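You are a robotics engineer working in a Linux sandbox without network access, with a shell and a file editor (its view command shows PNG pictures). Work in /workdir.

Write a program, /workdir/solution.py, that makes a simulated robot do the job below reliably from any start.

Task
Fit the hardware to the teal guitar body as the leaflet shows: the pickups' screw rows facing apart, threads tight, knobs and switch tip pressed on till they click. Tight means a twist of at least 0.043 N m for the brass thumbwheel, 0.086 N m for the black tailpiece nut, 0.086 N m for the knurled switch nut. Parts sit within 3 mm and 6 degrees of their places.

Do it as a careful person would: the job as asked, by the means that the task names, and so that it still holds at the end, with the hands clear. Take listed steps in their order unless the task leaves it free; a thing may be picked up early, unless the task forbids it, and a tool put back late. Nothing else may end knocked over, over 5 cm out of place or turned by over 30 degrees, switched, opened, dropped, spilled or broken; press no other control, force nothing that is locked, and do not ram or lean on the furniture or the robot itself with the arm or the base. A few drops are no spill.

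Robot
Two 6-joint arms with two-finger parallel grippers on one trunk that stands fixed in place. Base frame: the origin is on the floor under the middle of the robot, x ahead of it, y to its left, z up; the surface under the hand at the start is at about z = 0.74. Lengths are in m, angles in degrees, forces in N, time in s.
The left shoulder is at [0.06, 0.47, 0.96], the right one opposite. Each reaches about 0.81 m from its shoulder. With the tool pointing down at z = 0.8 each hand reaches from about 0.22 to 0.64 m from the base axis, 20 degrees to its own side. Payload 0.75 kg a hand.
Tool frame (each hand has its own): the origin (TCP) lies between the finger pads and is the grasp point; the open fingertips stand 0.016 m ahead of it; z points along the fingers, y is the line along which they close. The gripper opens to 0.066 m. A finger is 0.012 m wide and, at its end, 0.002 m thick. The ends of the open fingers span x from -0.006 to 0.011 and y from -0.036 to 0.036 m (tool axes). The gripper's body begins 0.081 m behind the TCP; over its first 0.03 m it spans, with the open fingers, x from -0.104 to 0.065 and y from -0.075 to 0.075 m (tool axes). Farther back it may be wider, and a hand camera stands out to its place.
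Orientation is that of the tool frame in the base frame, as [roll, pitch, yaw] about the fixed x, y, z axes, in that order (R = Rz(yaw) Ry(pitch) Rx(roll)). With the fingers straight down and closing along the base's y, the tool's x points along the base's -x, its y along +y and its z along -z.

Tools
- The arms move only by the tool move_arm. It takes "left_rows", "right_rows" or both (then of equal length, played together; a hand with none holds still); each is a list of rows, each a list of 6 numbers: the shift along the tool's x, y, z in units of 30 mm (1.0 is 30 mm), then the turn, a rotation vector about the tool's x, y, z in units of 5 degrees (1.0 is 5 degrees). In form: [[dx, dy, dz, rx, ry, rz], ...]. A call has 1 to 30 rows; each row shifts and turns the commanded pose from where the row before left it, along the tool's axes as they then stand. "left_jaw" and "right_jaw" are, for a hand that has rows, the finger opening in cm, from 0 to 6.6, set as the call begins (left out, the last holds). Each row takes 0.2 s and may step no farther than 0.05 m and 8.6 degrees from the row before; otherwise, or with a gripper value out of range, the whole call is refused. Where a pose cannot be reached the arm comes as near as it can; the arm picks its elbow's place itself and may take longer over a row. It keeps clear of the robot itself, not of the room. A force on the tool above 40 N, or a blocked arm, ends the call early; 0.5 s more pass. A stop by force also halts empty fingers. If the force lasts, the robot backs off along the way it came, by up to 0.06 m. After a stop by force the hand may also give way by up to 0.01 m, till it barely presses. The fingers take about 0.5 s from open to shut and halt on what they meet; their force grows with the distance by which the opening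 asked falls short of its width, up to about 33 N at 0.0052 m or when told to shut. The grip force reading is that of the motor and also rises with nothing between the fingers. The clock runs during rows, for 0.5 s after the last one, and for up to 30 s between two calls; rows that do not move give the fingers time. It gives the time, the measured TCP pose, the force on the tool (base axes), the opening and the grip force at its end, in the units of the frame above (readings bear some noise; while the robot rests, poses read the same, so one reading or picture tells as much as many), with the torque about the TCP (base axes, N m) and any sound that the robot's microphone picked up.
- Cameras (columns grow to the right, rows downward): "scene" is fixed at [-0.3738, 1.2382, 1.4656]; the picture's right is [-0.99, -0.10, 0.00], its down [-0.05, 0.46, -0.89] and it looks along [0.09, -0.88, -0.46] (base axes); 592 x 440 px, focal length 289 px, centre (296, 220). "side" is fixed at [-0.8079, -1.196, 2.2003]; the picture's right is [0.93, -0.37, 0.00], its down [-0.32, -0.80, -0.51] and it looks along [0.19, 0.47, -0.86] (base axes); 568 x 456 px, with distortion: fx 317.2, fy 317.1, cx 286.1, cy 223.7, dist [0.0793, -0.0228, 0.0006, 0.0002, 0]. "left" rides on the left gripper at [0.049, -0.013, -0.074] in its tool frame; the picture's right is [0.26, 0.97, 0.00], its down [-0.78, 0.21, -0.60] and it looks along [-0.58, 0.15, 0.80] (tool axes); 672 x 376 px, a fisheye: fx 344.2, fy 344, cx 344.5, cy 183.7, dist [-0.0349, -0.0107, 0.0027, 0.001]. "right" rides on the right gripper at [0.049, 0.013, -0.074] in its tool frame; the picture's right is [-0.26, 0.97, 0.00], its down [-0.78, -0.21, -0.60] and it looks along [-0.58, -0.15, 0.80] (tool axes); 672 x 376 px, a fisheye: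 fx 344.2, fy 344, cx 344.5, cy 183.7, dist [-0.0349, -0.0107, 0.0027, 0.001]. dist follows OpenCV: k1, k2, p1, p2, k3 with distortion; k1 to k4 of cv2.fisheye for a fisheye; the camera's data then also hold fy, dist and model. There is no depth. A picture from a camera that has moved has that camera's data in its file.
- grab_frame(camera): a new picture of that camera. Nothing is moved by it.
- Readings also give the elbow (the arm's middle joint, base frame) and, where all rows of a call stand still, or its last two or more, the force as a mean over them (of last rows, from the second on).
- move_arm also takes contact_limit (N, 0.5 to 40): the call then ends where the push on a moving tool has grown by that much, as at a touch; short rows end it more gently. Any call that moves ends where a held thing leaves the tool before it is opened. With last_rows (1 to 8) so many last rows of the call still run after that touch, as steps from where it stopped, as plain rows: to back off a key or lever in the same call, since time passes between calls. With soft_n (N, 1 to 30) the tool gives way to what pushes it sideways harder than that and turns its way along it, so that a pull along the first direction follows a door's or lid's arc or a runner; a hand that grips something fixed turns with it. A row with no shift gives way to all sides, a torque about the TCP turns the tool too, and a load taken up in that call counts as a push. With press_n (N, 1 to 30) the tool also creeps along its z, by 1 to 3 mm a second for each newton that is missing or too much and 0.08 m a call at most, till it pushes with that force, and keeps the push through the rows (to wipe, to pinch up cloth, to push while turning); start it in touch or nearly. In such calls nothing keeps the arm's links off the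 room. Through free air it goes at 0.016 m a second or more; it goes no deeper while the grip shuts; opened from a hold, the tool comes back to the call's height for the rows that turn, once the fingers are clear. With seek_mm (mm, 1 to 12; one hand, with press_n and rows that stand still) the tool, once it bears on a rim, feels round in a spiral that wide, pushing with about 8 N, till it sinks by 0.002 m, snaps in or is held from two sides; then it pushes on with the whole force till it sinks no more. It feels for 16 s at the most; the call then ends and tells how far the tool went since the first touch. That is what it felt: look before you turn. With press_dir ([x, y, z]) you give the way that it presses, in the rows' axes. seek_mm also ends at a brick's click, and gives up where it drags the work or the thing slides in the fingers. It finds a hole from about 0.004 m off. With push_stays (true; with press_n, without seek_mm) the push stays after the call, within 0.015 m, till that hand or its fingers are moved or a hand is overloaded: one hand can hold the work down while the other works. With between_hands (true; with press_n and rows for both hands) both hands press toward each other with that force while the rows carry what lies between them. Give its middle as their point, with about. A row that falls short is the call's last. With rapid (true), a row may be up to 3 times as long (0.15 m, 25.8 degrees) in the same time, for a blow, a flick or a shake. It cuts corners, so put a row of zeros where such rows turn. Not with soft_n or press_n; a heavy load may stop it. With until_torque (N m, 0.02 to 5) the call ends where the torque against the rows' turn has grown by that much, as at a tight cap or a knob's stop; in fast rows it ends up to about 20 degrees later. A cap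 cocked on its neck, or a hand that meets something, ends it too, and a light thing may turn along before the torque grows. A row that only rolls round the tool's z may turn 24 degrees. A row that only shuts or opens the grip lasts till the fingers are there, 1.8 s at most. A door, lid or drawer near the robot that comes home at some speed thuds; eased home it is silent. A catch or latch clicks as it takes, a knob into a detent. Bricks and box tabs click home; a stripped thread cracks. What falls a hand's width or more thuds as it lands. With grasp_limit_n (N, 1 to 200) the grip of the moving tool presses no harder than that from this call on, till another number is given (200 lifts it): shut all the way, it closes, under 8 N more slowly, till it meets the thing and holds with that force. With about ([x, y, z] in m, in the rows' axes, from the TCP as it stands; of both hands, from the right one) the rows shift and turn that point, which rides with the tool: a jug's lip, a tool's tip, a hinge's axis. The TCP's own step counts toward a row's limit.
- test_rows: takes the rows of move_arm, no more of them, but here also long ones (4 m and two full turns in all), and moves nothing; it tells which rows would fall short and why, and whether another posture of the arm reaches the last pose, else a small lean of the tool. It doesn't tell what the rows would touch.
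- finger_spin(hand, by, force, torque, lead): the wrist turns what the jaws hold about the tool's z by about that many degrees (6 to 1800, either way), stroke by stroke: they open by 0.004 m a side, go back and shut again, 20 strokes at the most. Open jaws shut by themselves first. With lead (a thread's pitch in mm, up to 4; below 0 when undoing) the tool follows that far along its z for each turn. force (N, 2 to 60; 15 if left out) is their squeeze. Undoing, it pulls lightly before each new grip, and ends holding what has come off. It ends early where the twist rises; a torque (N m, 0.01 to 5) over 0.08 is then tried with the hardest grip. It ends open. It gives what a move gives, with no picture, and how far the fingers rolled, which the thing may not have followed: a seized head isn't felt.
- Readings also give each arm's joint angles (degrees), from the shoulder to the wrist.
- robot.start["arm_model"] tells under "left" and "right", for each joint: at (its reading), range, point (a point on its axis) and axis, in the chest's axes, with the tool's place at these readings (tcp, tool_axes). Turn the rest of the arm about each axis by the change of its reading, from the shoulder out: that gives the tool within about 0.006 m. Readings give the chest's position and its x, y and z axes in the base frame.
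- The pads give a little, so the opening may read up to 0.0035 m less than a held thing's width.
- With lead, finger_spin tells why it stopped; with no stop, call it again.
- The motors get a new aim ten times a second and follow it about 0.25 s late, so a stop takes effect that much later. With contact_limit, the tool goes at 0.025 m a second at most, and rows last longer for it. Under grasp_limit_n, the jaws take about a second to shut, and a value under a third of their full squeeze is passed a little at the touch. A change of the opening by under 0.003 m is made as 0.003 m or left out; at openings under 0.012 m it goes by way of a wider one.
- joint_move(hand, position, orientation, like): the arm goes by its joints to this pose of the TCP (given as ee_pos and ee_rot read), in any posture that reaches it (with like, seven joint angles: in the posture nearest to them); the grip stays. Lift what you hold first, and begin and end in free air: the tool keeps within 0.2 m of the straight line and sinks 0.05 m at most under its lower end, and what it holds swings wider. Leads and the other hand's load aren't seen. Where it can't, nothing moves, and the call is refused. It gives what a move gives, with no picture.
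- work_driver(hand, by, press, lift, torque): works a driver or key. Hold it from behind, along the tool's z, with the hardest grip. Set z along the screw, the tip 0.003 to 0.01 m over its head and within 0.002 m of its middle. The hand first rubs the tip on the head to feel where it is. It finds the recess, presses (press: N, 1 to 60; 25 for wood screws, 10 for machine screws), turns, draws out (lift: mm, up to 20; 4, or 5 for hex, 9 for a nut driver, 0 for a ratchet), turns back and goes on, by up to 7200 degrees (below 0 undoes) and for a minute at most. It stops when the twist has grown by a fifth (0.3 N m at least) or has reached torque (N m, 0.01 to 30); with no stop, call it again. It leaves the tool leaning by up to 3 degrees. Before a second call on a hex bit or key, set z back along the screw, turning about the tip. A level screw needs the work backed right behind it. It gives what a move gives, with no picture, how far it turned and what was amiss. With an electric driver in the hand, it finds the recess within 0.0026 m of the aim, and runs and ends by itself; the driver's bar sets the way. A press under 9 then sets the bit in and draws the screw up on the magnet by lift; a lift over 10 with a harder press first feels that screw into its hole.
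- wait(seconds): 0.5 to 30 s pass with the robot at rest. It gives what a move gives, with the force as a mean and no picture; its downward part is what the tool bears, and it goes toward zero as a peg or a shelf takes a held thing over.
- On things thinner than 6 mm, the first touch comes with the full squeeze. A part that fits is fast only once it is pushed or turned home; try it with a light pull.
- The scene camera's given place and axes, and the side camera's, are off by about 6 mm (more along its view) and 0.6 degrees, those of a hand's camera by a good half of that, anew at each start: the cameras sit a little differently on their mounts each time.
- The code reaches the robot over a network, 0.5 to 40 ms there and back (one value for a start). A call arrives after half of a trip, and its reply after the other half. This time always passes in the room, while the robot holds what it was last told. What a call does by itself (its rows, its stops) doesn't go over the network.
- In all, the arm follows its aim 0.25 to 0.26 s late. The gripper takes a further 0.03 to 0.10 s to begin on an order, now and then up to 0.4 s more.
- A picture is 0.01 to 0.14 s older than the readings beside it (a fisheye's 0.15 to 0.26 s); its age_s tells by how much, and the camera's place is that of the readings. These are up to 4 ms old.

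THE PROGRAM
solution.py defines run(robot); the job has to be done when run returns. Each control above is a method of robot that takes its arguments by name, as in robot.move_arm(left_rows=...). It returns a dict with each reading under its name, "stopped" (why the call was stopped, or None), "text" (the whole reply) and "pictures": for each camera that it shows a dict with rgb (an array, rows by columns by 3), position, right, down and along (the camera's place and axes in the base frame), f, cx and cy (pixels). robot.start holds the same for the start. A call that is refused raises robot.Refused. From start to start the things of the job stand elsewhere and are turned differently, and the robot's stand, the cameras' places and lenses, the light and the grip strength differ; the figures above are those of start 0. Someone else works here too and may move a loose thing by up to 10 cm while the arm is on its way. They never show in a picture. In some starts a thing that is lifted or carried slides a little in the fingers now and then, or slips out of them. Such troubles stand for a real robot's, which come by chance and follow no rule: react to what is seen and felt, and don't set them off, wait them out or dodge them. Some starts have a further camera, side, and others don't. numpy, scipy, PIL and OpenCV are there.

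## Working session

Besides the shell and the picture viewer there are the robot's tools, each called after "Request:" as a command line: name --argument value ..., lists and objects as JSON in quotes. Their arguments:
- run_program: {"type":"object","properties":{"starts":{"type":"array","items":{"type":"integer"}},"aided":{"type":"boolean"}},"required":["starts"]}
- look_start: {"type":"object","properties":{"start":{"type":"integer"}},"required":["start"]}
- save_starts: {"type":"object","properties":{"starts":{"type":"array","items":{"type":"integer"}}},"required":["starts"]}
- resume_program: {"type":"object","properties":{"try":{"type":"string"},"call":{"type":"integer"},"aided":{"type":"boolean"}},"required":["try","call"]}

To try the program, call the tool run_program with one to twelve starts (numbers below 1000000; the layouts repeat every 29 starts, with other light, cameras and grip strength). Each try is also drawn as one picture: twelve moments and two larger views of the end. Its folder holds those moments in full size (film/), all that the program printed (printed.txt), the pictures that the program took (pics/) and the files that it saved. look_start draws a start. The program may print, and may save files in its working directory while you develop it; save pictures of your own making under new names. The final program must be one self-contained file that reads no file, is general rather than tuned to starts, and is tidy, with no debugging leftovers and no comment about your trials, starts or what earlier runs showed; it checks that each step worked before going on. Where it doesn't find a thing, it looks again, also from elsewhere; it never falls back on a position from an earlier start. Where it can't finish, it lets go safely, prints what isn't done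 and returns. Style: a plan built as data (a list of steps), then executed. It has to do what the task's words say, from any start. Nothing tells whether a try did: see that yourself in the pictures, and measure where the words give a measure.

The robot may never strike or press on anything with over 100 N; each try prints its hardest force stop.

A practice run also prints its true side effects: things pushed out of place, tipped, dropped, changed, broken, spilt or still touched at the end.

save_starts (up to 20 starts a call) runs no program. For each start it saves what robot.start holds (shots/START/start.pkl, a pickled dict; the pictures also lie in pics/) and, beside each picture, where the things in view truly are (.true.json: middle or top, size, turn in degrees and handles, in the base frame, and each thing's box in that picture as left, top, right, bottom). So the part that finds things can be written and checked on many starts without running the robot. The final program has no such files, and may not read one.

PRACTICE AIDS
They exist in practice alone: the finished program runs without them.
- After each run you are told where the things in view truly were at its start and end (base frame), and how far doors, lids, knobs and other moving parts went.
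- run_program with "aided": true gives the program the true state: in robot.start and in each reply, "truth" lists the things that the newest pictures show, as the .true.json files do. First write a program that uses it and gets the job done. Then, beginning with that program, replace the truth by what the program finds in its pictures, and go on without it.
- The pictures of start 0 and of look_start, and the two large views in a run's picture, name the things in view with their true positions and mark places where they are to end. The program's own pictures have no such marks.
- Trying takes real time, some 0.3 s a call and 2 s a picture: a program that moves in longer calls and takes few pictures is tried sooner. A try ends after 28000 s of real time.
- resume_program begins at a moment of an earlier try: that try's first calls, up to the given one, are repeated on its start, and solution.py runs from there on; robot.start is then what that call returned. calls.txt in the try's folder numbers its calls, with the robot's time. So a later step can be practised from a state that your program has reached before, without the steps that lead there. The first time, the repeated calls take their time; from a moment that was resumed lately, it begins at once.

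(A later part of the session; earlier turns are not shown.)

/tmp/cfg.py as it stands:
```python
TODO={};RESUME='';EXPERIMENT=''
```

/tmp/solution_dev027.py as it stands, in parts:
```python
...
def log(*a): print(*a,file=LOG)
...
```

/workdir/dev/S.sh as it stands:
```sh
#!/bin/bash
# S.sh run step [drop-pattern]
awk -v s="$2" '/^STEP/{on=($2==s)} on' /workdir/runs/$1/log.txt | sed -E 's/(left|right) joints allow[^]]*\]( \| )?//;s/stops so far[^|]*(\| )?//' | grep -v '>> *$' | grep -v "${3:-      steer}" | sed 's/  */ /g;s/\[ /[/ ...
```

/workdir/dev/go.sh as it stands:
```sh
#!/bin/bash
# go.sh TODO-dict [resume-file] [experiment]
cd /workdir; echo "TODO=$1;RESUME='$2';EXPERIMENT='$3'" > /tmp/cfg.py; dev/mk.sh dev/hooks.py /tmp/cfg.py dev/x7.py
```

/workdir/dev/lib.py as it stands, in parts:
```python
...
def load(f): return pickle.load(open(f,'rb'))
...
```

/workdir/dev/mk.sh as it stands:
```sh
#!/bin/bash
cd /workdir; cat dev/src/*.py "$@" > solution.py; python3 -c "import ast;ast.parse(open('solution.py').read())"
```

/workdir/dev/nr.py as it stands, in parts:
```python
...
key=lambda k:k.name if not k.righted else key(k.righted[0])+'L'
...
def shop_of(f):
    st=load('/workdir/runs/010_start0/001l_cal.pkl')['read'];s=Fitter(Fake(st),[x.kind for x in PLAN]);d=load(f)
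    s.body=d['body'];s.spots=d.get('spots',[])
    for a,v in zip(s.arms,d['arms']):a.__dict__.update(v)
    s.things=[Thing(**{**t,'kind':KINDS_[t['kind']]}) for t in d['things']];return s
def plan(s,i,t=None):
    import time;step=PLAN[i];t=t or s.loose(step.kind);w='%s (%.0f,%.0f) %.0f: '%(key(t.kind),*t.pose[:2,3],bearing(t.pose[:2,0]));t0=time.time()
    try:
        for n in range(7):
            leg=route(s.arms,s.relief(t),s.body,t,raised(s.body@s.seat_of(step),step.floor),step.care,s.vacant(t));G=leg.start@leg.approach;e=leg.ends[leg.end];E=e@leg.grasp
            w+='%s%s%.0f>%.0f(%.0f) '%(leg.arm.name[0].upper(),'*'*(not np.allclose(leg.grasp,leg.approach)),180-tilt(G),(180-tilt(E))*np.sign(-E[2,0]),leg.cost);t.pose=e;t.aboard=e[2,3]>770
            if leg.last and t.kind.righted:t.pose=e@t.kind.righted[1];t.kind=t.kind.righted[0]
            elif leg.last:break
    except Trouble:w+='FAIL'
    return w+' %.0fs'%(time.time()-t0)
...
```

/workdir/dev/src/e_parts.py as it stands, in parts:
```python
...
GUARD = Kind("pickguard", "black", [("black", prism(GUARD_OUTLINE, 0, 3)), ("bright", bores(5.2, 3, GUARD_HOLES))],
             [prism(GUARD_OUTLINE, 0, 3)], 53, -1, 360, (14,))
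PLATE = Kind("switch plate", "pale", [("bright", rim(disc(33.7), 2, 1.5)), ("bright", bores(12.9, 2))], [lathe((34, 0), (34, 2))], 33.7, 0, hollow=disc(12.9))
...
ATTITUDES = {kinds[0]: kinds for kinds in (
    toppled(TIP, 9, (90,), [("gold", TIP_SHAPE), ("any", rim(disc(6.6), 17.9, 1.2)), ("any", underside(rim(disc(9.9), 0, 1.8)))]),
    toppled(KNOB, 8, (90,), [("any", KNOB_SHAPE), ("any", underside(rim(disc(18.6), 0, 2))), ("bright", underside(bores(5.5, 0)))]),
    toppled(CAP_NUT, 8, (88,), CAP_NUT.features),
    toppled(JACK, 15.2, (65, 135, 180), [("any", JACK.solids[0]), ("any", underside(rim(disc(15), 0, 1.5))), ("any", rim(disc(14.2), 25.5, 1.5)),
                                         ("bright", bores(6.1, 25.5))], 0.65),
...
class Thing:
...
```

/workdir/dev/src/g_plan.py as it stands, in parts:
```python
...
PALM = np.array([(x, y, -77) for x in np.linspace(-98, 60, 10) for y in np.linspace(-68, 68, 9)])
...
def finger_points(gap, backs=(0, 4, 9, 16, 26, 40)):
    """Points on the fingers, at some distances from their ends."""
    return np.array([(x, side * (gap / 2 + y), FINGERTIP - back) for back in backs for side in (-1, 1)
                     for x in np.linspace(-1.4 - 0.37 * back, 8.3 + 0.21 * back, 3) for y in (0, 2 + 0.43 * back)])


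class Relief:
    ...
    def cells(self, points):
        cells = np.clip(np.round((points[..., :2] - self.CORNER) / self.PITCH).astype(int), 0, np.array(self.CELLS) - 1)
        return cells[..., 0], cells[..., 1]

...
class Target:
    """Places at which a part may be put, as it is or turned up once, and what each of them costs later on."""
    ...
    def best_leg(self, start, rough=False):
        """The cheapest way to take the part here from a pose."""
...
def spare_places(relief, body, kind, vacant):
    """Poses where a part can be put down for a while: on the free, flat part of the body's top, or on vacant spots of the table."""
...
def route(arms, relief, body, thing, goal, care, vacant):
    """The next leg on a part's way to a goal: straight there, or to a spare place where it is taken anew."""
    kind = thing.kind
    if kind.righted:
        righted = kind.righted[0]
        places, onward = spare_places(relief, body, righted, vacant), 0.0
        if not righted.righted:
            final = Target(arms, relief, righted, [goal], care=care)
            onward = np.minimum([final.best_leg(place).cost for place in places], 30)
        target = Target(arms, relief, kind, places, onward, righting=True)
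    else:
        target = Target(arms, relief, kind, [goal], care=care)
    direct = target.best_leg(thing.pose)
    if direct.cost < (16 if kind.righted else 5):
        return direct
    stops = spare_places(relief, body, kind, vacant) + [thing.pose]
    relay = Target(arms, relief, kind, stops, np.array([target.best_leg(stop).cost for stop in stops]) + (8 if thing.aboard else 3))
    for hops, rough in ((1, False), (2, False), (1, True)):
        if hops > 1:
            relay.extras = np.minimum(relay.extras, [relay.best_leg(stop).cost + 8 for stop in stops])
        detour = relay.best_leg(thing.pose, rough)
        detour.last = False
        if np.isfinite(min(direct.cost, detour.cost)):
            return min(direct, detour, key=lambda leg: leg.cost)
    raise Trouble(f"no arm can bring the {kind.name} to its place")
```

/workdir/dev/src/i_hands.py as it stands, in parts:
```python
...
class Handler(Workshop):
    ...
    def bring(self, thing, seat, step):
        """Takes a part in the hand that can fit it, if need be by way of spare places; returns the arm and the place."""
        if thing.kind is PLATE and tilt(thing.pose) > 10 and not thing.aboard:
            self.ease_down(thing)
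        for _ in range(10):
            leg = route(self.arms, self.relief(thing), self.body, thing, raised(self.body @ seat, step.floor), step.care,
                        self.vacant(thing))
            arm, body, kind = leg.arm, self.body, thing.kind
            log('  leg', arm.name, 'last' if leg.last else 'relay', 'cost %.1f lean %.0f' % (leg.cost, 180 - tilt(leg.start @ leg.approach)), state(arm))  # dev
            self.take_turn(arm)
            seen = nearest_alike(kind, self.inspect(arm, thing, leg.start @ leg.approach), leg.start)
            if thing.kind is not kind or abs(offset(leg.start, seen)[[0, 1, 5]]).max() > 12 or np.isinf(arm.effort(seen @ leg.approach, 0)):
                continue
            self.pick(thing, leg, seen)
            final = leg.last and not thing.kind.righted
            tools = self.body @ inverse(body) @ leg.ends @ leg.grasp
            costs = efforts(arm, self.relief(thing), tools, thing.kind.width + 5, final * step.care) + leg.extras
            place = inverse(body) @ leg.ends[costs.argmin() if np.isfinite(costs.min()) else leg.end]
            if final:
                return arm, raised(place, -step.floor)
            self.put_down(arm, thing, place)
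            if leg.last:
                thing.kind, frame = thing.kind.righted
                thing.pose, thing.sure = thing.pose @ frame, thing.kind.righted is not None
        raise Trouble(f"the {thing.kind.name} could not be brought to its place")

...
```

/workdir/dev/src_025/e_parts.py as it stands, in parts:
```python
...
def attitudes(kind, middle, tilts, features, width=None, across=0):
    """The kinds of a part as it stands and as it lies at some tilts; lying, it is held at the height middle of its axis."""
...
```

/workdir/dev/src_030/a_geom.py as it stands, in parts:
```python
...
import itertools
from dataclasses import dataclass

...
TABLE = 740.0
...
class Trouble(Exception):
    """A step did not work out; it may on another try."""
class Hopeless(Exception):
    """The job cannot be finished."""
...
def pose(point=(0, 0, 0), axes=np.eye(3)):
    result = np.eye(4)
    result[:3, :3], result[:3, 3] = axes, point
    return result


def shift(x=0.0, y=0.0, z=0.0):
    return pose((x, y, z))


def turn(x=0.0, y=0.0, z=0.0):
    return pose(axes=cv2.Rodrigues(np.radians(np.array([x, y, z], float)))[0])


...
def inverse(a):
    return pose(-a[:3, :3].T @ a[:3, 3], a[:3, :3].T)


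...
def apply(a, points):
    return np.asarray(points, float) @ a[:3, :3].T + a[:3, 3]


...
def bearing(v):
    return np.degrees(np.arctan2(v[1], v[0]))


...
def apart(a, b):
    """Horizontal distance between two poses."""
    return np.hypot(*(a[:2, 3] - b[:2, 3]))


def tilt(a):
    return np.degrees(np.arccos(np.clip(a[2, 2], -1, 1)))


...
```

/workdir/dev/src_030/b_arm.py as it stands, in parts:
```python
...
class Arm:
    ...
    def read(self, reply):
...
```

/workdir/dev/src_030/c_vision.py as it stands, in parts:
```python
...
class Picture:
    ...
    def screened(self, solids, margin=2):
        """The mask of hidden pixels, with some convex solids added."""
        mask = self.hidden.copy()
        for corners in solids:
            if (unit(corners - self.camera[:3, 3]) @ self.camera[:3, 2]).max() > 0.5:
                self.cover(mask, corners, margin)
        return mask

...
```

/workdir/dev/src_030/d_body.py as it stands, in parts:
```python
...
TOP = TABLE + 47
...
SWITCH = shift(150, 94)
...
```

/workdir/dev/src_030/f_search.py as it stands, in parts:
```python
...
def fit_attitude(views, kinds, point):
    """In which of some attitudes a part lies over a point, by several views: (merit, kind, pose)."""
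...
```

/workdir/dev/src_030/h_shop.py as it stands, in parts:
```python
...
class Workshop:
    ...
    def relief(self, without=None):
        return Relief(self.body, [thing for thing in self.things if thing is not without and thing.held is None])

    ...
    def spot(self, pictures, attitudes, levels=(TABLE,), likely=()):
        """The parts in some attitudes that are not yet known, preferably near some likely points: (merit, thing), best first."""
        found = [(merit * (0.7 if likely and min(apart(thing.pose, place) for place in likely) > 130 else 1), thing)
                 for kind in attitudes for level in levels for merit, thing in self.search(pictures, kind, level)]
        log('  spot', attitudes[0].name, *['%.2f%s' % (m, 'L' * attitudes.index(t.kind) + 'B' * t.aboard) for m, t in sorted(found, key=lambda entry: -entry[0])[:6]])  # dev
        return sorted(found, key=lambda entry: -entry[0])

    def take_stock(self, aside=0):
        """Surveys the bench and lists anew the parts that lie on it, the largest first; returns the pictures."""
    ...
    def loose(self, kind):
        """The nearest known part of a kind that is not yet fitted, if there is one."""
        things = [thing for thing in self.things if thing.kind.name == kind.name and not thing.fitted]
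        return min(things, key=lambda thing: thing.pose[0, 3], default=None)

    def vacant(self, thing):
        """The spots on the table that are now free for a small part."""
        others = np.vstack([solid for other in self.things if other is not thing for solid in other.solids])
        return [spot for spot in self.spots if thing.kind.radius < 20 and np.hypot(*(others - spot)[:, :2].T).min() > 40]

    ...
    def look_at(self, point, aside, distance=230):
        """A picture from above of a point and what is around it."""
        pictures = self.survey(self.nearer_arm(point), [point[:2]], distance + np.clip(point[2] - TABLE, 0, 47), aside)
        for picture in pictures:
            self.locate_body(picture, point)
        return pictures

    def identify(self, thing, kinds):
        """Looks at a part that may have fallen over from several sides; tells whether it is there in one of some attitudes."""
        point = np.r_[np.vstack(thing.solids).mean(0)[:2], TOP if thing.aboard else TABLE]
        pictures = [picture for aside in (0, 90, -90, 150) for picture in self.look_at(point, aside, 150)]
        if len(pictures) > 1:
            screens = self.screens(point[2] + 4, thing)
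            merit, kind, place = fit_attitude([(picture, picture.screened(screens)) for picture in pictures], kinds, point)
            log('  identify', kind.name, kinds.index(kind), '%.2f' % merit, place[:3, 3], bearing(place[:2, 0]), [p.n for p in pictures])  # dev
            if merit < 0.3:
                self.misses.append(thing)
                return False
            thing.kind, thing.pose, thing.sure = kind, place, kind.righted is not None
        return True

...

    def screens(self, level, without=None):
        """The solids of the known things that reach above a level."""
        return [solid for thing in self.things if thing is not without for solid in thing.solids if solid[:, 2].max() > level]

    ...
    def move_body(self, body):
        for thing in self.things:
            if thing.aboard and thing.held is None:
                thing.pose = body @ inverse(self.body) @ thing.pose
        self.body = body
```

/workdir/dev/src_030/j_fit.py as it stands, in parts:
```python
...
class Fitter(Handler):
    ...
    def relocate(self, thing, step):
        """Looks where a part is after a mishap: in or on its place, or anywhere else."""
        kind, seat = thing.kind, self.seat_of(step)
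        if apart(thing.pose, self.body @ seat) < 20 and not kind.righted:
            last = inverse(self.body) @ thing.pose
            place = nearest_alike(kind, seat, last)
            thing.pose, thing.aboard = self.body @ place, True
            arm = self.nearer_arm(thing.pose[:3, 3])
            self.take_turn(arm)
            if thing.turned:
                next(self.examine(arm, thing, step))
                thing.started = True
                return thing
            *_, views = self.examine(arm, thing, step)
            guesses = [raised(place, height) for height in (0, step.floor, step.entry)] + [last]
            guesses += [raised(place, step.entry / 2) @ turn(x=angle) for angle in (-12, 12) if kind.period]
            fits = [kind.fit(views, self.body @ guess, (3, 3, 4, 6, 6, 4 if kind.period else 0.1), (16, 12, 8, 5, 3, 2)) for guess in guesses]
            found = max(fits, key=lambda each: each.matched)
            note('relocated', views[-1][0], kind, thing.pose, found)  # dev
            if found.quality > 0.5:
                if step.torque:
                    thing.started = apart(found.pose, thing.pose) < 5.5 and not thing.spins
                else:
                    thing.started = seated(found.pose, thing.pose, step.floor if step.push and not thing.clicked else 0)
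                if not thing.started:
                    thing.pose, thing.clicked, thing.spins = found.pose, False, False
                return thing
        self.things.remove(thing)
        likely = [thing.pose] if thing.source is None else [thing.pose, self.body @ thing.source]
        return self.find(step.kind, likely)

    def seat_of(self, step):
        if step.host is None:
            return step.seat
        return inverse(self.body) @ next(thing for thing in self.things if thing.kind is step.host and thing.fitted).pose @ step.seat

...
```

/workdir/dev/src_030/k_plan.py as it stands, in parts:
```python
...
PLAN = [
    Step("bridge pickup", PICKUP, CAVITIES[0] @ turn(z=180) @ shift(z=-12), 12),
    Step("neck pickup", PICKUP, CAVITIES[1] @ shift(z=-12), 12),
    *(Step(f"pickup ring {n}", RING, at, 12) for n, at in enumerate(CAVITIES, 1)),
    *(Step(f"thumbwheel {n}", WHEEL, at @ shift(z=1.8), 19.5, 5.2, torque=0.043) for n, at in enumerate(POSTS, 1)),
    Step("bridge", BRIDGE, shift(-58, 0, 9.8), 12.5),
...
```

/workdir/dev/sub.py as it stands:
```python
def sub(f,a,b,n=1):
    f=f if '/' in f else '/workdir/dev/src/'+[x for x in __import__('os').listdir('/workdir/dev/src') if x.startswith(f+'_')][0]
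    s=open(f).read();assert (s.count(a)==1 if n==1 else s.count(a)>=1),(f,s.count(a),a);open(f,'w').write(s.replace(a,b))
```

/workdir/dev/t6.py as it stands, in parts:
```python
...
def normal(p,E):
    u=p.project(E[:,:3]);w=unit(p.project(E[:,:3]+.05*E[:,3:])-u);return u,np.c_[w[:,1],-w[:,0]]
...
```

```bash
cd /workdir; cat dev/st.py; for r in $(ls runs | cut -d_ -f1 | uniq); do echo -n "$r: "; for d in runs/${r}_start*; do n=${d##*start}; echo -n "$((n%29))($(ls $d | grep -c pkl)) "; done; echo; done
```

```text
from lib import *
import re
NAMES={'covered pickup':PICKUP,'cream pickup ring':RING,'six-saddle bridge':BRIDGE,'chrome tailpiece':TAILPIECE,'cream control panel':PANEL,'output jack':JACK,'round switch plate':PLATE,'black pickguard':GUARD,'brass thumbwheel':WHEEL,'black tailpiece nut':CAP_NUT,'chrome dome knob':KNOB}
def kind_of(t):
    n=t['name'];return NAMES.get(n) or (SWITCH_NUT if 'switch nut' in n else TIP if 'tip' in n else None)
def stock(run):
    d=load(run+'/state_stock.pk');fs=sorted(glob.glob(run+'/[0-9][0-9][0-9][lr].pkl'))[:d['count']]
    ps=[getpic(f) for f in fs[-17:]]
    T=[]
    for f in fs:
        for t in load(f).get('truth') or []:
            k=kind_of(t);c=np.array(t['centre'])*1000
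            if k and not any(k is k2 and np.hypot(*(c-c2)[:2])<15 for k2,c2 in T):T.append((k,c))
    F=Fitter(Fake(ps[0].d['read']),[x.kind for x in PLAN]);F.body=d['body'];F.survey_bench=lambda aside=0:ps
    return F,ps,T
if __name__=='__main__':
  import lib
  for run in sys.argv[1:]:
    F,ps,T=stock(run);o='';spot=F.spot
    def sp(pictures,kinds,levels=(TABLE,)):
        global o
        kind=kinds[0];r=spot(pictures,kinds,levels);n=[x.kind for x in PLAN].count(kind);w=''
        for m,t in r[:n+1]:
            near=min(T,key=lambda e:np.hypot(*(e[1][:2]-t.pose[:2,3])));dist=np.hypot(*(near[1][:2]-t.pose[:2,3]))
            w+=' %.2f%s'%(m,'' if dist<14 and near[0] is kind else '(%s)'%near[0].name[-5:] if dist<14 else '?')
        if kind.radius<20:o+=' |'+kind.name.replace('tailpiece','cap').replace('switch','sw')[:7]+w
        return r
    F.spot=sp;F.take_stock();print(run[5:].replace('_start','s'),len(T),len(F.things)-1,o,flush=True)
002: 1(0) 
004: 0(0) 
005: 0(13) 
006: 0(1) 1(1) 2(1) 3(1) 
007: 0(42) 14(42) 19(42) 26(42) 
008: 0(15) 
009: 0(0) 
010: 0(90) 
011: 0(17) 
012: 0(1) 
013: 0(1) 
014: 1(1) 2(1) 3(1) 
015: 0(1) 
016: 0(10) 
017: 0(37) 14(37) 18(37) 19(37) 24(37) 26(37) 27(37) 9(37) 
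018: 0(56) 9(54) 
019: 0(1) 27(1) 9(1) 
020: 0(50) 1(50) 2(49) 3(41) 4(45) 5(48) 
021: 0(0) 
022: 1(0) 
023: 0(49) 14(50) 18(101) 2(76) 3(111) 7(100) 
024: 0(207) 3(483) 5(270) 7(179) 14(175) 18(475) 19(179) 26(585) 
025: 0(72) 2(113) 3(67) 4(108) 6(99) 7(101) 11(123) 19(89) 26(168) 
026: 7(0) 
027: 18(43) 19(40) 20(40) 26(68) 0(85) 1(82) 3(88) 7(53) 
028: 1(0) 
029: 1(257) 7(154) 12(219) 13(159) 14(154) 18(297) 19(150) 22(156) 26(249) 
030: 1(0) 
```

```bash
cd /workdir; PYTHONPATH=dev python3 - <<'EOF'
from sub import sub
sub('g','''        self.heights = np.full(self.CELLS, TABLE, np.float32)
''','''        self.heights = np.full(self.CELLS, TABLE, np.float32)
''')
sub('g','''        least = np.inf
        for shape, heights in ((finger_points(gap), self.heights), (np.vstack([finger_points(gap - 8, (54, 68, 82)), PALM]), self.bulk)):
''','''        least = np.inf
        for shape, heights in ((finger_points(gap), self.close), (np.vstack([finger_points(gap - 8, (54, 68, 82)), PALM]), self.bulk)):
''')
sub('g','''        self.bulk = cv2''','''        self.close = self.heights - 2.5 * (self.heights == TABLE).astype(np.float32)     # the fingertips may brush the table
        self.bulk = cv2''')
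sub('g','''    stops = spare_places(relief, body, kind, vacant) + [thing.pose]
    relay = Target(arms, relief, kind, stops, np.array([target.best_leg(stop).cost for stop in stops]) + (8 if thing.aboard else 3))
    for hops, rough in ((1, False), (2, False), (1, True)):
        if hops > 1:
            relay.extras = np.minimum(relay.extras, [relay.best_leg(stop).cost + 8 for stop in stops])
''','''    stops = spare_places(relief, body, kind, vacant) + turned_on_the_spot(relief, thing)
    relay = Target(arms, relief, kind, stops, np.array([target.best_leg(stop).cost for stop in stops]) + (8 if thing.aboard else 3))
    for hops, rough in ((1, False), (2, False), (1, True)):
        if hops > 1:
            relay.extras = np.minimum(relay.extras, [relay.best_leg(stop).cost + 8 for stop in stops])
''')
EOF
cat > /tmp/a.py <<'EOF'
exec(open('/tmp/nr.py').read().split("if __name__")[0])
for r in ('029_start142','027_start90','025_start61','029_start123'):
    s=shop_of('runs/%s/state_stock.pk'%r);t=s.loose(GUARD);print(t.pose[:3,3],tilt(t.pose),bearing(t.pose[:2,2]),np.vstack(t.solids)[:,2].min())
EOF
python3 /tmp/a.py; python3 - <<'EOF'
import json,glob
for n in range(29):
    T={}
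    for f in glob.glob(f'/workdir/shots/{n}/pics/*.true.json'):
        d=json.load(open(f));d=d if isinstance(d,list) else d.get('things',d)
        for t in d:T[t['name']]=t
    print(n,*[(k.split()[-1],T[k]['tilt'],T[k]['foot_top_z'],T[k]['yaw']) for k in ('black pickguard','round switch plate') if k in T and T[k]['tilt']>1])
EOF
```

```text
[ 563.4 -184.6  748. ] 14.170940716025715 -177.3630780168365 739.5824961329789
[ 595.63 -286.34  748.  ] 13.947104850243145 -1.9574361329511332 741.3223159194799
[ 596.02 -286.29  748.  ] 13.465503219174149 0.3298369064776003 740.998269279738
[ 626.79 -225.07  748.  ] 0.20278408012698146 -98.66379375452605 747.7868950766165
0
1
2
3 ('pickguard', 14, [0.74, 0.757], -93.0)
4
5
6
7
8
9
10
11
12
13
14
15
16
17
18 ('plate', 26, [0.739, 0.757], -97.0)
19 ('plate', 20, [0.738, 0.756], -60.0)
20 ('plate', 17, [0.738, 0.754], -125.0)
21
22
23
24
25
26 ('pickguard', 13, [0.74, 0.757], -93.0)
27
28
```

```bash
cd /workdir; PYTHONPATH=dev python3 - <<'EOF'
from sub import sub
s=open('/workdir/dev/src/g_plan.py').read()
a=s.index('    if direct.cost < (16 if');b=s.index('    raise Trouble(f"no arm can')
s=s[:a]+'''    stops = spare_places(relief, body, kind, vacant) if direct.cost > (16 if kind.righted else 5) else []
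    legs = [direct]
    if stops:
        relay = Target(arms, relief, kind, stops, np.array([target.best_leg(stop).cost for stop in stops]) + (8 if thing.aboard else 3))
        for hops, rough in ((1, False), (2, False), (1, True)):
            if hops > 1:
                relay.extras = np.minimum(relay.extras, [relay.best_leg(stop).cost + 8 for stop in stops])
            legs.append(replace(relay.best_leg(thing.pose, rough), last=False))
            if any(np.isfinite(leg.cost) for leg in legs):
                break
    best = min(legs, key=lambda leg: leg.cost)
    if np.isinf(best.cost):
        raise Trouble(f"no arm can bring the {kind.name} to its place")
    return best
'''
open('/workdir/dev/src/g_plan.py','w').write(s)
sub('a','from dataclasses import dataclass','from dataclasses import dataclass, replace')
EOF
tail -42 dev/src/g_plan.py
cat > dev/pl.py <<'EOF'
exec(open('/tmp/nr.py').read().split("if __name__")[0])
import os
for r in sys.argv[1:]:
    f=r+'/state_stock.pk'
    if not os.path.exists(f):continue
    s=shop_of(f);out=[]
    for i,step in enumerate(PLAN):
        t=s.loose(step.kind)
        if i==17:s.move_body(s.body@shift(-95)@turn(z=-np.clip((np.hypot(*((s.body@SWITCH)[:2,3]-[60,-470]))-598)*1.07,0,60)/273*57.3)@shift(95))
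        if t is None:out.append('%d missing'%i);continue
        if t.kind is PLATE:t.pose=shift(*t.pose[:2,3],TABLE+1)
        w=plan(s,i,t)
        if 'FAIL' in w or w.count('>')>2+(i==19):out.append('%d %s'%(i,w))
        t.kind=step.kind;t.pose=s.body@s.seat_of(step);t.fitted=t.aboard=True
    print(r[5:],int(r.split('start')[1])%29,*out,flush=True)
EOF
(python3 dev/pl.py runs/025_start* runs/027_start{105,106,107,113} > /tmp/m1.txt 2>&1 &  python3 dev/pl.py runs/029_start* runs/027_start{87,88,90,94} > /tmp/m2.txt 2>&1; wait); cat /tmp/m1.txt /tmp/m2.txt
```

```text
def spare_places(relief, body, kind, vacant):
    """Poses where a part can be put down for a while: on the free, flat part of the body's top, or on vacant spots of the table."""
    turns = range(0, int(kind.period), 30) if kind.period else (0,)
    places = np.array([body @ shift(x, y) @ turn(z=angle) for x in range(-180, 181, 9) for y in range(-140, 101, 9) for angle in turns])
    room = relief.room(places, kind)
    chosen = []
    for index in np.argsort(-np.minimum(room, 25) + 0.02 * places[:, 0, 3], kind="stable"):
        place = places[index]
        if room[index] < 7 or len(chosen) > 60:
            break
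        if all(apart(place, other) > (45 if kind.period else 25) or place[:3, 0] @ other[:3, 0] < 0.99 for other in chosen):
            chosen.append(place)
    return chosen + [shift(*point) @ turn(z=angle) for point in vacant for angle in turns]


def route(arms, relief, body, thing, goal, care, vacant):
    """The next leg on a part's way to a goal: straight there, or to a spare place where it is taken anew."""
    kind = thing.kind
    if kind.righted:
        righted = kind.righted[0]
        places, onward = spare_places(relief, body, righted, vacant), 0.0
        if not righted.righted:
            final = Target(arms, relief, righted, [goal], care=care)
            onward = np.minimum([final.best_leg(place).cost for place in places], 30)
        target = Target(arms, relief, kind, places, onward, righting=True)
    else:
        target = Target(arms, relief, kind, [goal], care=care)
    direct = target.best_leg(thing.pose)
    stops = spare_places(relief, body, kind, vacant) if direct.cost > (16 if kind.righted else 5) else []
    legs = [direct]
    if stops:
        relay = Target(arms, relief, kind, stops, np.array([target.best_leg(stop).cost for stop in stops]) + (8 if thing.aboard else 3))
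        for hops, rough in ((1, False), (2, False), (1, True)):
            if hops > 1:
                relay.extras = np.minimum(relay.extras, [relay.best_leg(stop).cost + 8 for stop in stops])
            legs.append(replace(relay.best_leg(thing.pose, rough), last=False))
            if any(np.isfinite(leg.cost) for leg in legs):
                break
    best = min(legs, key=lambda leg: leg.cost)
    if np.isinf(best.cost):
        raise Trouble(f"no arm can bring the {kind.name} to its place")
    return best
025_start58 0
025_start60 2
025_start61 3
025_start62 4
025_start64 6
025_start65 7
025_start69 11
025_start77 19
025_start84 26
027_start105 18
027_start106 19
027_start107 20
027_start113 26
029_start117 1
029_start123 7
029_start128 12
029_start129 13
029_start130 14
029_start134 18
029_start135 19
029_start138 22
029_start142 26
027_start87 0
027_start88 1
027_start90 3
027_start94 7
```

```bash
cd /workdir; grep -h identify runs/02[5-9]*/log.txt | awk '{$1="";print}' | cut -c1-60 | sort | awk '{print $1,$2,$3,$4}' | tr '\n' ';' | cut -c1-2500; PYTHONPATH=dev python3 - <<'EOF'
from sub import sub
s=open('/workdir/dev/src/h_shop.py').read()
a=s.index('    def identify(');b=s.index('    def screens(')
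s=s[:a]+'''    def identify(self, thing, kinds, least):
        """Looks at a part that may have fallen over from several sides; tells whether it is there in one of some attitudes."""
        point = np.r_[np.vstack(thing.solids).mean(0)[:2], TOP if thing.aboard else TABLE]
        pictures = [picture for aside in (0, 90, -90, 150) for picture in self.look_at(point, aside, 150)]
        if len(pictures) > 1:
            screens = self.screens(point[2] + 4, thing)
            merit, kind, place = fit_attitude([(picture, picture.screened(screens)) for picture in pictures], kinds, point)
            log('  identify', kind.name, kinds.index(kind), '%.2f' % merit, place[:3, 3], bearing(place[:2, 0]), [p.n for p in pictures])  # dev
            if merit < least:
                self.misses.append(thing)
                return False
            thing.kind, thing.pose, thing.sure = kind, place, kind.righted is not None
        return True

    def confirm(self, candidates, kinds, least):
        """The best of some candidates (merit, thing) that bears a closer look; those tried are struck off the list."""
        for _ in range(3):
            merit, thing = max(candidates, key=lambda entry: entry[0], default=(0, None))
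            if merit < least:
                break
            candidates[:] = [entry for entry in candidates if apart(entry[1].pose, thing.pose) > 15]
            if len(kinds) == 1 or self.identify(thing, kinds, max(0.3, 0.68 - merit)):
                self.things.append(thing)
                return thing
        return None

    def find(self, kind, likely=()):
        """Looks for one more part of a kind: around some likely places, over the body, and then all over the bench from several sides."""
        kinds, pictures, candidates = ATTITUDES.get(kind, [kind]), [], []
        corners = [self.body @ shift(x, y) for x in (-110, 90) for y in (-60, 60)]
        for aside, place in [*itertools.product((0, 70, -70), likely), *itertools.product((0,), corners)]:
            pictures += self.look_at(place[:3, 3], aside)
            candidates += self.spot(pictures, kinds, (TABLE, TOP), likely)[:2] if pictures else []
            if thing := self.confirm(candidates, kinds, 0.38):
                return thing
        if thing := len(kinds) > 1 and self.confirm(candidates, kinds, 0.25):
            return thing
        for aside in (0, 50, -50):
            bench = self.take_stock(aside)
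            if thing := self.loose(kind) or self.confirm(self.spot(pictures + bench, kinds, (TABLE, TOP), likely), kinds, 0.2):
                return thing
        raise Hopeless(f"a {kind.name} is nowhere to be seen")

'''+s[b:]
open('/workdir/dev/src/h_shop.py','w').write(s)
sub('j','''        """Looks where a part is after a mishap: in or on its place, or anywhere else."""
        kind, seat = thing.kind, self.seat_of(step)
''','''        """Looks where the body and a part are after a mishap: in or on its place, or anywhere else."""
        kind, seat, last = thing.kind, self.seat_of(step), thing.pose
        if apart(last, self.body @ seat) < 50:
            self.look_at(apply(self.body, [*0.6 * seat[:2, 3], 0]), 0)
            thing.pose = min(thing.pose, last, key=lambda where: apart(where, self.body @ seat))
''')
sub('j','''            if found.quality > 0.5:
                if step.torque:
                    thing.started = apart(found.pose, thing.pose) < 5.5 and not thing.spins
                else:
''','''            threaded = step.torque and apart(found.pose, thing.pose) < 5.5 and not thing.spins
            if found.quality > (0.3 if threaded and thing.escapes < 3 else 0.5):
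                if step.torque:
                    thing.started = threaded
                else:
''')
EOF
```

```text
bridge 0 0.95 [546.1;knob 0 0.54 [249.9;knob 0 0.55 [249.09;knob 0 0.56 [249.74;knob 0 0.57 [249.74;knob 0 0.58 [250.03;knob 0 0.59 [249.25;knob 0 0.59 [249.25;knob 0 0.59 [249.32;knob 0 0.59 [249.49;knob 0 0.61 [249.07;knob 0 0.61 [249.19;knob 0 0.62 [248.8;knob 0 0.62 [251.36;knob 0 0.63 [249.35;knob 0 0.63 [249.47;knob 0 0.63 [249.58;knob 0 0.63 [249.59;knob 0 0.63 [249.91;knob 0 0.64 [249.37;knob 0 0.64 [249.78;knob 0 0.64 [250.24;knob 0 0.65 [;knob 0 0.65 [249.29;knob 0 0.66 [249.33;knob 0 0.66 [250.37;knob 0 0.66 [250.41;knob 0 0.69 [249.43;knob 0 0.69 [249.91;output jack 1 0.36;output jack 1 0.44;output jack 3 0.59;output jack 3 0.77;pickup 0 0.68 [306.77;pickup 0 0.69 [306.08;pickup 0 0.71 [311.56;pickup 0 0.82 [320.87;switch tip 1 0.89;switch tip 1 0.89;switch tip 1 0.90;switch tip 1 0.90;switch tip 1 0.90;switch tip 1 0.91;switch tip 1 0.91;switch tip 1 0.91;switch tip 1 0.92;switch tip 1 0.93;switch tip 1 0.95;tailpiece 0 0.86 [782.71;tailpiece 0 0.89 [540.;tailpiece 1 0.49 [512.01;tailpiece 1 0.63 [502.12;tailpiece 1 0.63 [518.15;tailpiece nut 0 0.77;tailpiece nut 0 0.78;tailpiece nut 0 0.80;tailpiece nut 0 0.81;tailpiece nut 0 0.81;tailpiece nut 0 0.86;tailpiece nut 0 0.86;tailpiece nut 1 0.79;
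```

```bash
cd /workdir; cat > dev/mc2.py <<'EOF'
exec(open('/tmp/nr.py').read().split("if __name__")[0])
import os,time,collections
rng=np.random.default_rng(int(sys.argv[1]));t0=time.time();C=collections.Counter()
runs=sorted(glob.glob('runs/029_start*'))
while time.time()-t0<float(sys.argv[2]):
    r=runs[rng.integers(len(runs))];i=int(rng.integers(20));f='%s/state_%s.pk'%(r,i-1 if i else 'stock')
    if not os.path.exists(f):continue
    s=shop_of(f);t=s.loose(PLAN[i].kind)
    if t is None or t.aboard or (PLAN[i].host and not any(x.kind is PLAN[i].host and x.fitted for x in s.things)):continue
    if i==17:s.move_body(s.body@shift(-95)@turn(z=-6)@shift(95))
    R=s.relief(t);ks=ATTITUDES.get(PLAN[i].kind,[PLAN[i].kind]);t.kind=ks[rng.integers(len(ks))];u=rng.uniform();g=(s.body@s.seat_of(PLAN[i]))[:2,3]
    xy=t.pose[:2,3]*u+g*(1-u)+rng.normal(0,15,2);z=TOP if R.heights[R.cells(xy)]>TABLE+30 else TABLE
    t.pose=shift(*xy,z)@turn(z=rng.uniform(0,360) if t.kind.radius<20 else bearing(t.pose[:2,0]));t.aboard=z==TOP
    P=apply(t.pose,np.vstack([t.kind.corners*[k,k,0] for k in (1.05,.7,.3)]))
    if abs(R.heights[R.cells(P)]-z).max()>1:continue
    k=key(t.kind);b=apply(inverse(s.body),t.pose[:3,3]).round();w=plan(s,i,t);C[k]+=1
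    if 'FAIL' in w:C[k+'F']+=1;print(r[5:],i,w,'body',b,flush=True)
print(sorted(C.items()))
EOF
(python3 dev/mc2.py 1 200 > /tmp/m1.txt 2>&1 &  python3 dev/mc2.py 2 200 > /tmp/m2.txt 2>&1; wait); cat /tmp/m1.txt /tmp/m2.txt
```

```text
029_start123 19 switch tipL (580,-126) -43: FAIL 3s body [175. 139. -47.]
[('bridge', 3), ('bridgeL', 4), ('control panel', 5), ('knob', 19), ('knobL', 12), ('output jackLL', 1), ('output jackLLL', 2), ('pickguard', 3), ('pickup', 6), ('pickup ring', 13), ('pickupL', 9), ('switch nut', 14), ('switch plate', 11), ('switch tip', 4), ('switch tipL', 8), ('switch tipLF', 1), ('tailpiece', 3), ('tailpiece nut', 10), ('tailpiece nutL', 12), ('tailpieceL', 5), ('thumbwheel', 24)]
[('bridge', 3), ('bridgeL', 4), ('control panel', 4), ('knob', 8), ('knobL', 13), ('output jack', 2), ('output jackLL', 4), ('output jackLLL', 2), ('pickguard', 2), ('pickup', 4), ('pickup ring', 11), ('pickupL', 5), ('switch nut', 7), ('switch plate', 10), ('switch tip', 5), ('switch tipL', 7), ('tailpiece', 6), ('tailpiece nut', 3), ('tailpiece nutL', 7), ('tailpieceL', 3), ('thumbwheel', 10)]
```

```bash
cd /workdir; cat > /tmp/a.py <<'EOF'
exec(open('/workdir/dev/lib.py').read())
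d=load('runs/029_start142/state_6.pk')
for t in d['things']:
    if t['kind']=='tailpiece':t['pose']=shift(500,250,TOP)@turn(z=68);t['aboard']=True
d['calls']=527;d['count']=114
pickle.dump(d,open('runs/029_start142/state_x.pk','wb'))
EOF
python3 /tmp/a.py; dev/go.sh "{142:range(7,20)}" 029_start142/state_x.pk
```

```text
(no output)
```

Request:
resume_program --try "029_start142" --call 527 --aided true

```text
start 142: the program ran to its end; ended at 2830 s after 1108 calls; force stops 1, the hardest at 47 N; side effects: none; picture: runs/031_start142/film.png
truly, at the start (base frame, m): teal guitar body middle [0.447, 0.127, 0.776], turned -90.0 degrees; covered pickup middle [0.278, 0.431, 0.752], turned 180.0 degrees; cream pickup ring middle [0.43, 0.444, 0.744], turned 1.0 degrees; covered pickup middle [0.291, 0.522, 0.752], turned 35.0 degrees; cream pickup ring middle [0.548, 0.423, 0.744], turned 74.0 degrees; six-saddle bridge middle [0.622, 0.409, 0.747], turned -179.0 degrees; chrome tailpiece middle [0.777, 0.405, 0.747], turned 71.0 degrees; cream control panel middle [0.375, -0.158, 0.756], turned 171.0 degrees; output jack middle [0.288, -0.257, 0.753], turned 16.0 degrees; round switch plate middle [0.541, -0.314, 0.741], turned -62.0 degrees; black pickguard middle [0.552, -0.176, 0.748], turned -93.0 degrees; brass thumbwheel middle [0.255, 0.083, 0.744], turned -54.0 degrees; black tailpiece nut middle [0.663, -0.336, 0.747], turned 49.0 degrees; brass thumbwheel middle [0.472, -0.287, 0.744], turned -49.0 degrees; black tailpiece nut middle [0.646, -0.057, 0.747], turned -94.0 degrees; chrome dome knob middle [0.407, -0.252, 0.75], turned -6.0 degrees
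truly, at the end (base frame, m): teal guitar body middle [0.419, 0.122, 0.776], turned -100.0 degrees; covered pickup middle [0.421, 0.129, 0.787], turned 80.0 degrees; cream pickup ring middle [0.421, 0.13, 0.791], turned 80.0 degrees; covered pickup middle [0.405, 0.038, 0.787], turned -100.0 degrees; cream pickup ring middle [0.406, 0.038, 0.791], turned 80.0 degrees; six-saddle bridge middle [0.43, 0.181, 0.804], turned -100.0 degrees; chrome tailpiece middle [0.438, 0.23, 0.796], turned 79.0 degrees; cream control panel middle [0.331, 0.224, 0.787], turned -92.0 degrees; output jack middle [0.42, 0.294, 0.784], turned 65.0 degrees; black pickguard middle [0.323, 0.048, 0.795], turned -100.0 degrees; black tailpiece nut middle [0.399, 0.238, 0.803], turned 68.0 degrees; brass thumbwheel middle [0.394, 0.188, 0.793], turned -3.0 degrees; black tailpiece nut middle [0.479, 0.223, 0.803], turned -95.0 degrees; chrome dome knob middle [0.332, 0.243, 0.802], turned 28.0 degrees; chrome dome knob middle [0.329, 0.167, 0.802], turned -100.0 degrees; chrome dome knob middle [0.333, 0.281, 0.802], turned 41.0 degrees
tailpiece: the tailpiece is not where it was
tailpiece: no arm can bring the tailpiece to its place
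tailpiece nut 2: the fingers did not get around the tailpiece nut
```

```bash
cd /workdir; ls runs | tail -3; grep -E '^(STEP|END|TROUBLE|FAILED|  truth)' runs/031_start142/log.txt | cut -c1-170; dev/S.sh 031_start142 7 '      steer\|    body' | head -60
```

```text
029_start142
030_start117
031_start142
STEP 7 tailpiece t1002
TROUBLE the tailpiece is not where it was t1005 #531 gap 65.7 ff 0 F [16. -7. -4.] 
TROUBLE no arm can bring the tailpiece to its place t1055 #554 gap 65.7 ff 0 F [-15.   9.   0.] 
  truth [([-110.0, 2.0, 9.0], [2, 16], 90.0, 0)]
STEP 8 tailpiece nut 1 t1161
  truth [([-111.0, 41.0, 16.0], [9, 22], -85.0, 0)]
STEP 9 tailpiece nut 2 t1537
TROUBLE the fingers did not get around the tailpiece nut t1580 #857 gap 33.7 ff 0 F [  7. -10.  12.] 
  truth [([-111.0, -40.0, 16.0], [9, 22], 78.0, 0), ([-111.0, 42.0, 16.0], [9, 22], -86.0, 0)]
STEP 10 output jack t1929
  truth [([-171.0, -30.0, -3.0], [-16, 10], 80.0, 0)]
STEP 11 control panel t1993
  truth [([-86.0, -105.0, 0.0], [-16, 16], -82.0, 0)]
STEP 12 knob 1 t2064
  truth [([-142.0, -114.0, 15.0], [5, 24], 52.0, 0)]
STEP 13 knob 2 t2126
  truth [([-105.0, -108.0, 15.0], [5, 24], 39.0, 0), ([-143.0, -114.0, 15.0], [5, 24], 52.0, 0)]
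STEP 14 knob 3 t2190
  truth [([-105.0, -108.0, 15.0], [5, 24], 39.0, 0), ([-143.0, -114.0, 15.0], [5, 24], 52.0, 0)]
STEP 15 knob 4 t2257
  truth [([-105.0, -108.0, 15.0], [5, 24], 39.0, 0), ([-30.0, -98.0, 15.0], [5, 24], -89.0, 0)]
STEP 16 pickguard t2330
  truth [([88.0, -81.0, 8.0], [7, 10], -90.0, 0)]
STEP 17 switch plate t2369
  truth [([148.0, 95.0, 1.0], [0, 2], -22.0, 0)]
STEP 18 switch nut t2493
  truth [([-111.0, -40.0, 16.0], [9, 22], 68.0, 0), ([-110.0, 42.0, 16.0], [9, 22], -95.0, 0)]
STEP 19 switch tip t2763
  truth []
END fails [] t2830
STEP 7 tailpiece t1002
 leg left last cost 0.3 lean 0 t1002 #529 gap 65.7 ff 0 F [-12. 6. 1.] 
 inspect p115 tailpiece [-4.1 -2.8 0.1 0. -0. 0.7] 17/92

TROUBLE the tailpiece is not where it was t1005 #531 gap 65.7 ff 0 F [16. -7. -4.] 
 spot tailpiece 0.34LB 0.33LB 0.15B 0.12B 0.10B 0.09LB
 spot tailpiece 0.31LB 0.22LB 0.11LB 0.10B 0.09L 0.07LB
 spot tailpiece 0.23LB 0.18LB 0.10LB 0.09L 0.08LB 0.07L
 spot tailpiece 0.20LB 0.09LB 0.09L 0.07 0.06L 0.06
 spot tailpiece 0.34LB 0.19LB 0.09L 0.08L 0.08LB 0.07
 spot tailpiece 0.32LB 0.23LB 0.20L 0.16 0.12LB 0.09L
 spot tailpiece 0.21L 0.19LB 0.16 0.15LB 0.11LB 0.09L
 identify tailpiece 1 0.37 [441.37 165.64 787.] 89.90141786265656 [124, 125, 126]

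TROUBLE no arm can bring the tailpiece to its place t1055 #554 gap 65.7 ff 0 F [-15. 9. 0.] 
 spot tailpiece 0.27LB 0.09LB 0.08B 0.06LB 0.05LB 0.05B
 spot tailpiece 0.21LB 0.19B 0.12LB 0.09LB 0.08LB 0.08L
 spot tailpiece 0.15LB 0.15L 0.15B 0.08LB 0.08LB 0.07L
 spot tailpiece 0.27LB 0.15L 0.10LB 0.07 0.07 0.07L
 spot tailpiece 0.27LB 0.16L 0.10LB 0.09B 0.09B 0.07
 spot tailpiece 0.31LB 0.16L 0.15L 0.10LB 0.09LB 0.09B
 spot tailpiece 0.33LB 0.17L 0.15L 0.13LB 0.12L 0.11LB
 identify tailpiece 1 0.66 [501.9 254.21 787.] 68.36522801878436 [134, 135, 136]
 leg left last cost 10.2 lean 14 t1107 #575 gap 65.7 ff 0 F [-17. 6. -0.] 
 inspect p137 tailpiece [0.1 -3. -2.9 0.2 -0.6 0.4] 185/172
 at [0.73 -0.08 0.38 0.24 0.01 -0.01] t1119 #580 gap 21.8 ff 0 F [8. -3. 1.] 
 shut [1.39 0. 0.64 0.25 0.11 -0.01] t1121 #581 gap 13.2 ff 27 F [5. -3. 1.] 
 in hand p138 tailpiece [2. 0.3 0.1 -0.2 -3.6 0.3] 170/175
 put [-0.4 -1.05 0.4 0.3 -0.34 -0.12] t1129 #585 gap 13.2 ff 27 F [-12. 13. 4.] 
 leg left last cost 0.0 lean 0 t1132 #587 gap 21.1 ff 0 F [-11. 12. 4.] 
 inspect p139 tailpiece [-6.8 3.2 -0.1 0. 0. 1.9] 78/78
 at [-0.62 -0.23 -0.04 0.4 -0.49 0.09] t1142 #593 gap 32.0 ff 0 F [-12. 6. 2.] 
 shut [-0.35 -1.45 -0.16 0.51 -0.59 0.09] t1143 #594 gap 17.5 ff 27 F [-2. 2. 4.] 
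 in hand p140 tailpiece [-0.4 0.1 0.1 0. 0.1 -0.2] 64/69
 over [0.06 -0.08 19.05 -0.63 0.51 -0.46] t1152 #602 gap 17.5 ff 27 F [-8. 5. -0.] 
 in [-0.51 -0.17 13.67 0.06 0.01 -0.48] t1153 #603 gap 17.5 ff 27 F [1. -2. 4.] 
 down [0.26 0.94 2.76 -0.35 0.28 -0.42] t1156 #606 gap 17.5 ff 27 F [1. -0. 18.] 
 released p141 tailpiece [0.6 0. 1.8 -0.6 1.5 -0.3] 56/77
 truth [([-110.0, 2.0, 9.0], [2, 16], 90.0, 0)]
== saved 7 call 611
```

View /workdir/runs/031_start142/film.png

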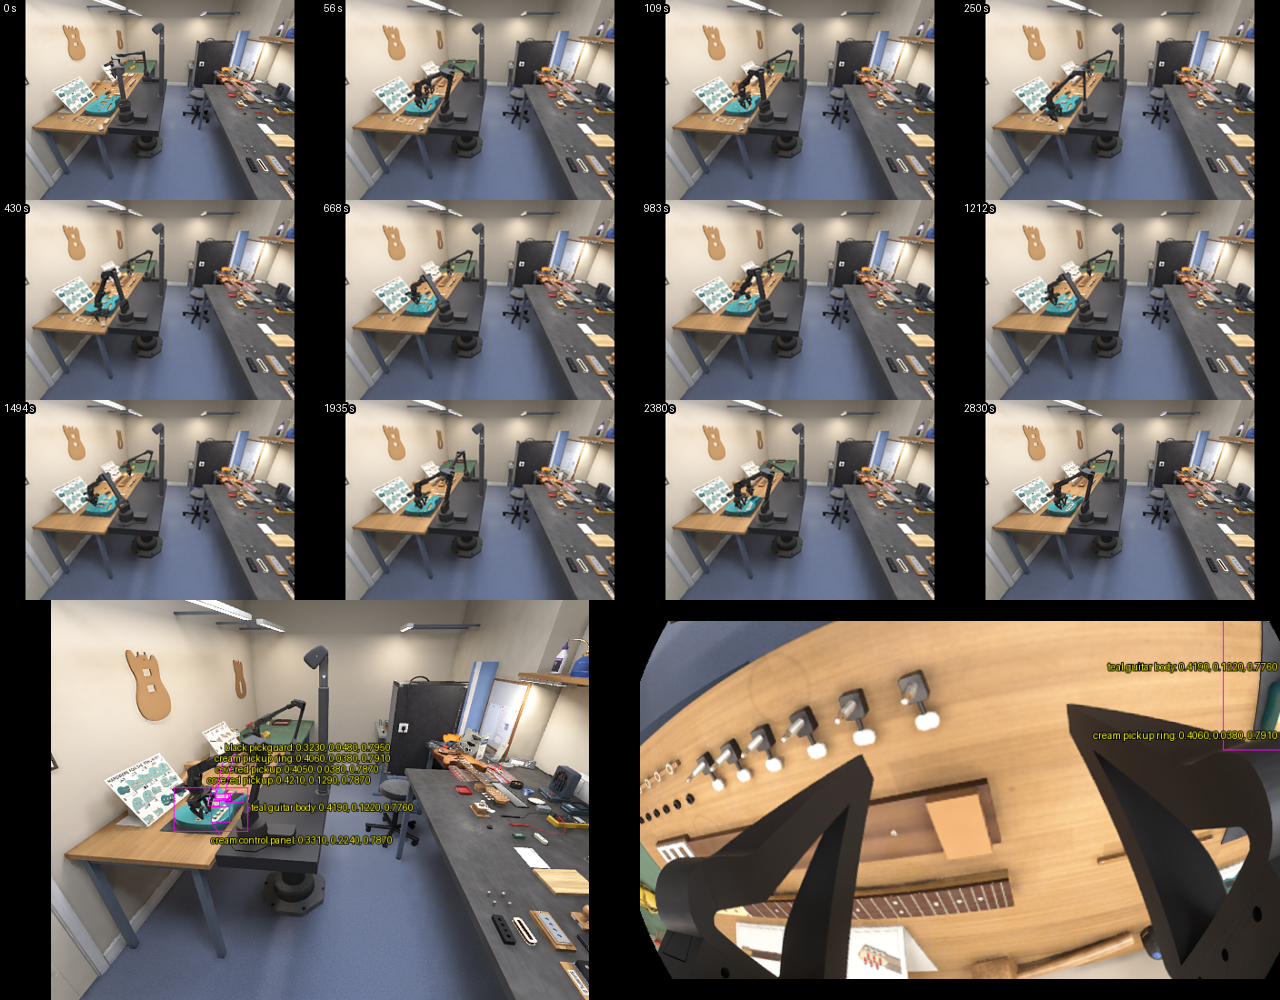

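```bash
cd /workdir; PYTHONPATH=dev python3 - <<'EOF'
from sub import sub
sub('h','max(0.3, 0.68 - merit)','max(0.3, 0.74 - merit)')
sub('g','''    best = min(legs, key=lambda leg: leg.cost)
    if np.isinf(best.cost):
        raise Trouble(f"no arm can bring the {kind.name} to its place")
    return best
''','''    return min(legs, key=lambda leg: leg.cost)
''')
sub('i','''            arm, body, kind = leg.arm, self.body, thing.kind
''','''            arm, body, kind = leg.arm, self.body, thing.kind
            if arm is None:
                self.misses.append(Thing(kind, thing.pose))
                raise Trouble(f"no arm can bring the {kind.name} to its place")
''')
sub('/tmp/nr.py','s.vacant(t));G=','s.vacant(t))\n            if leg.arm is None:raise Trouble\n            G=')
EOF
cp /tmp/nr.py dev/nr.py; python3 /tmp/nr.py | grep -v '^[0-9]'; cp -r dev/src dev/src_032; dev/go.sh "{}"
```

```text
switch tipL (686,-318) -131: R48>-42(12) R12>12(2)  1s
tailpiece nut (656,-64) -0: R45>45(17) L0>0(0)  1s
control panel (385,-162) 81: R41>-41(17) L12>-12(3)  2s
knob (248,14) 0: L0>0(0)  0s
```

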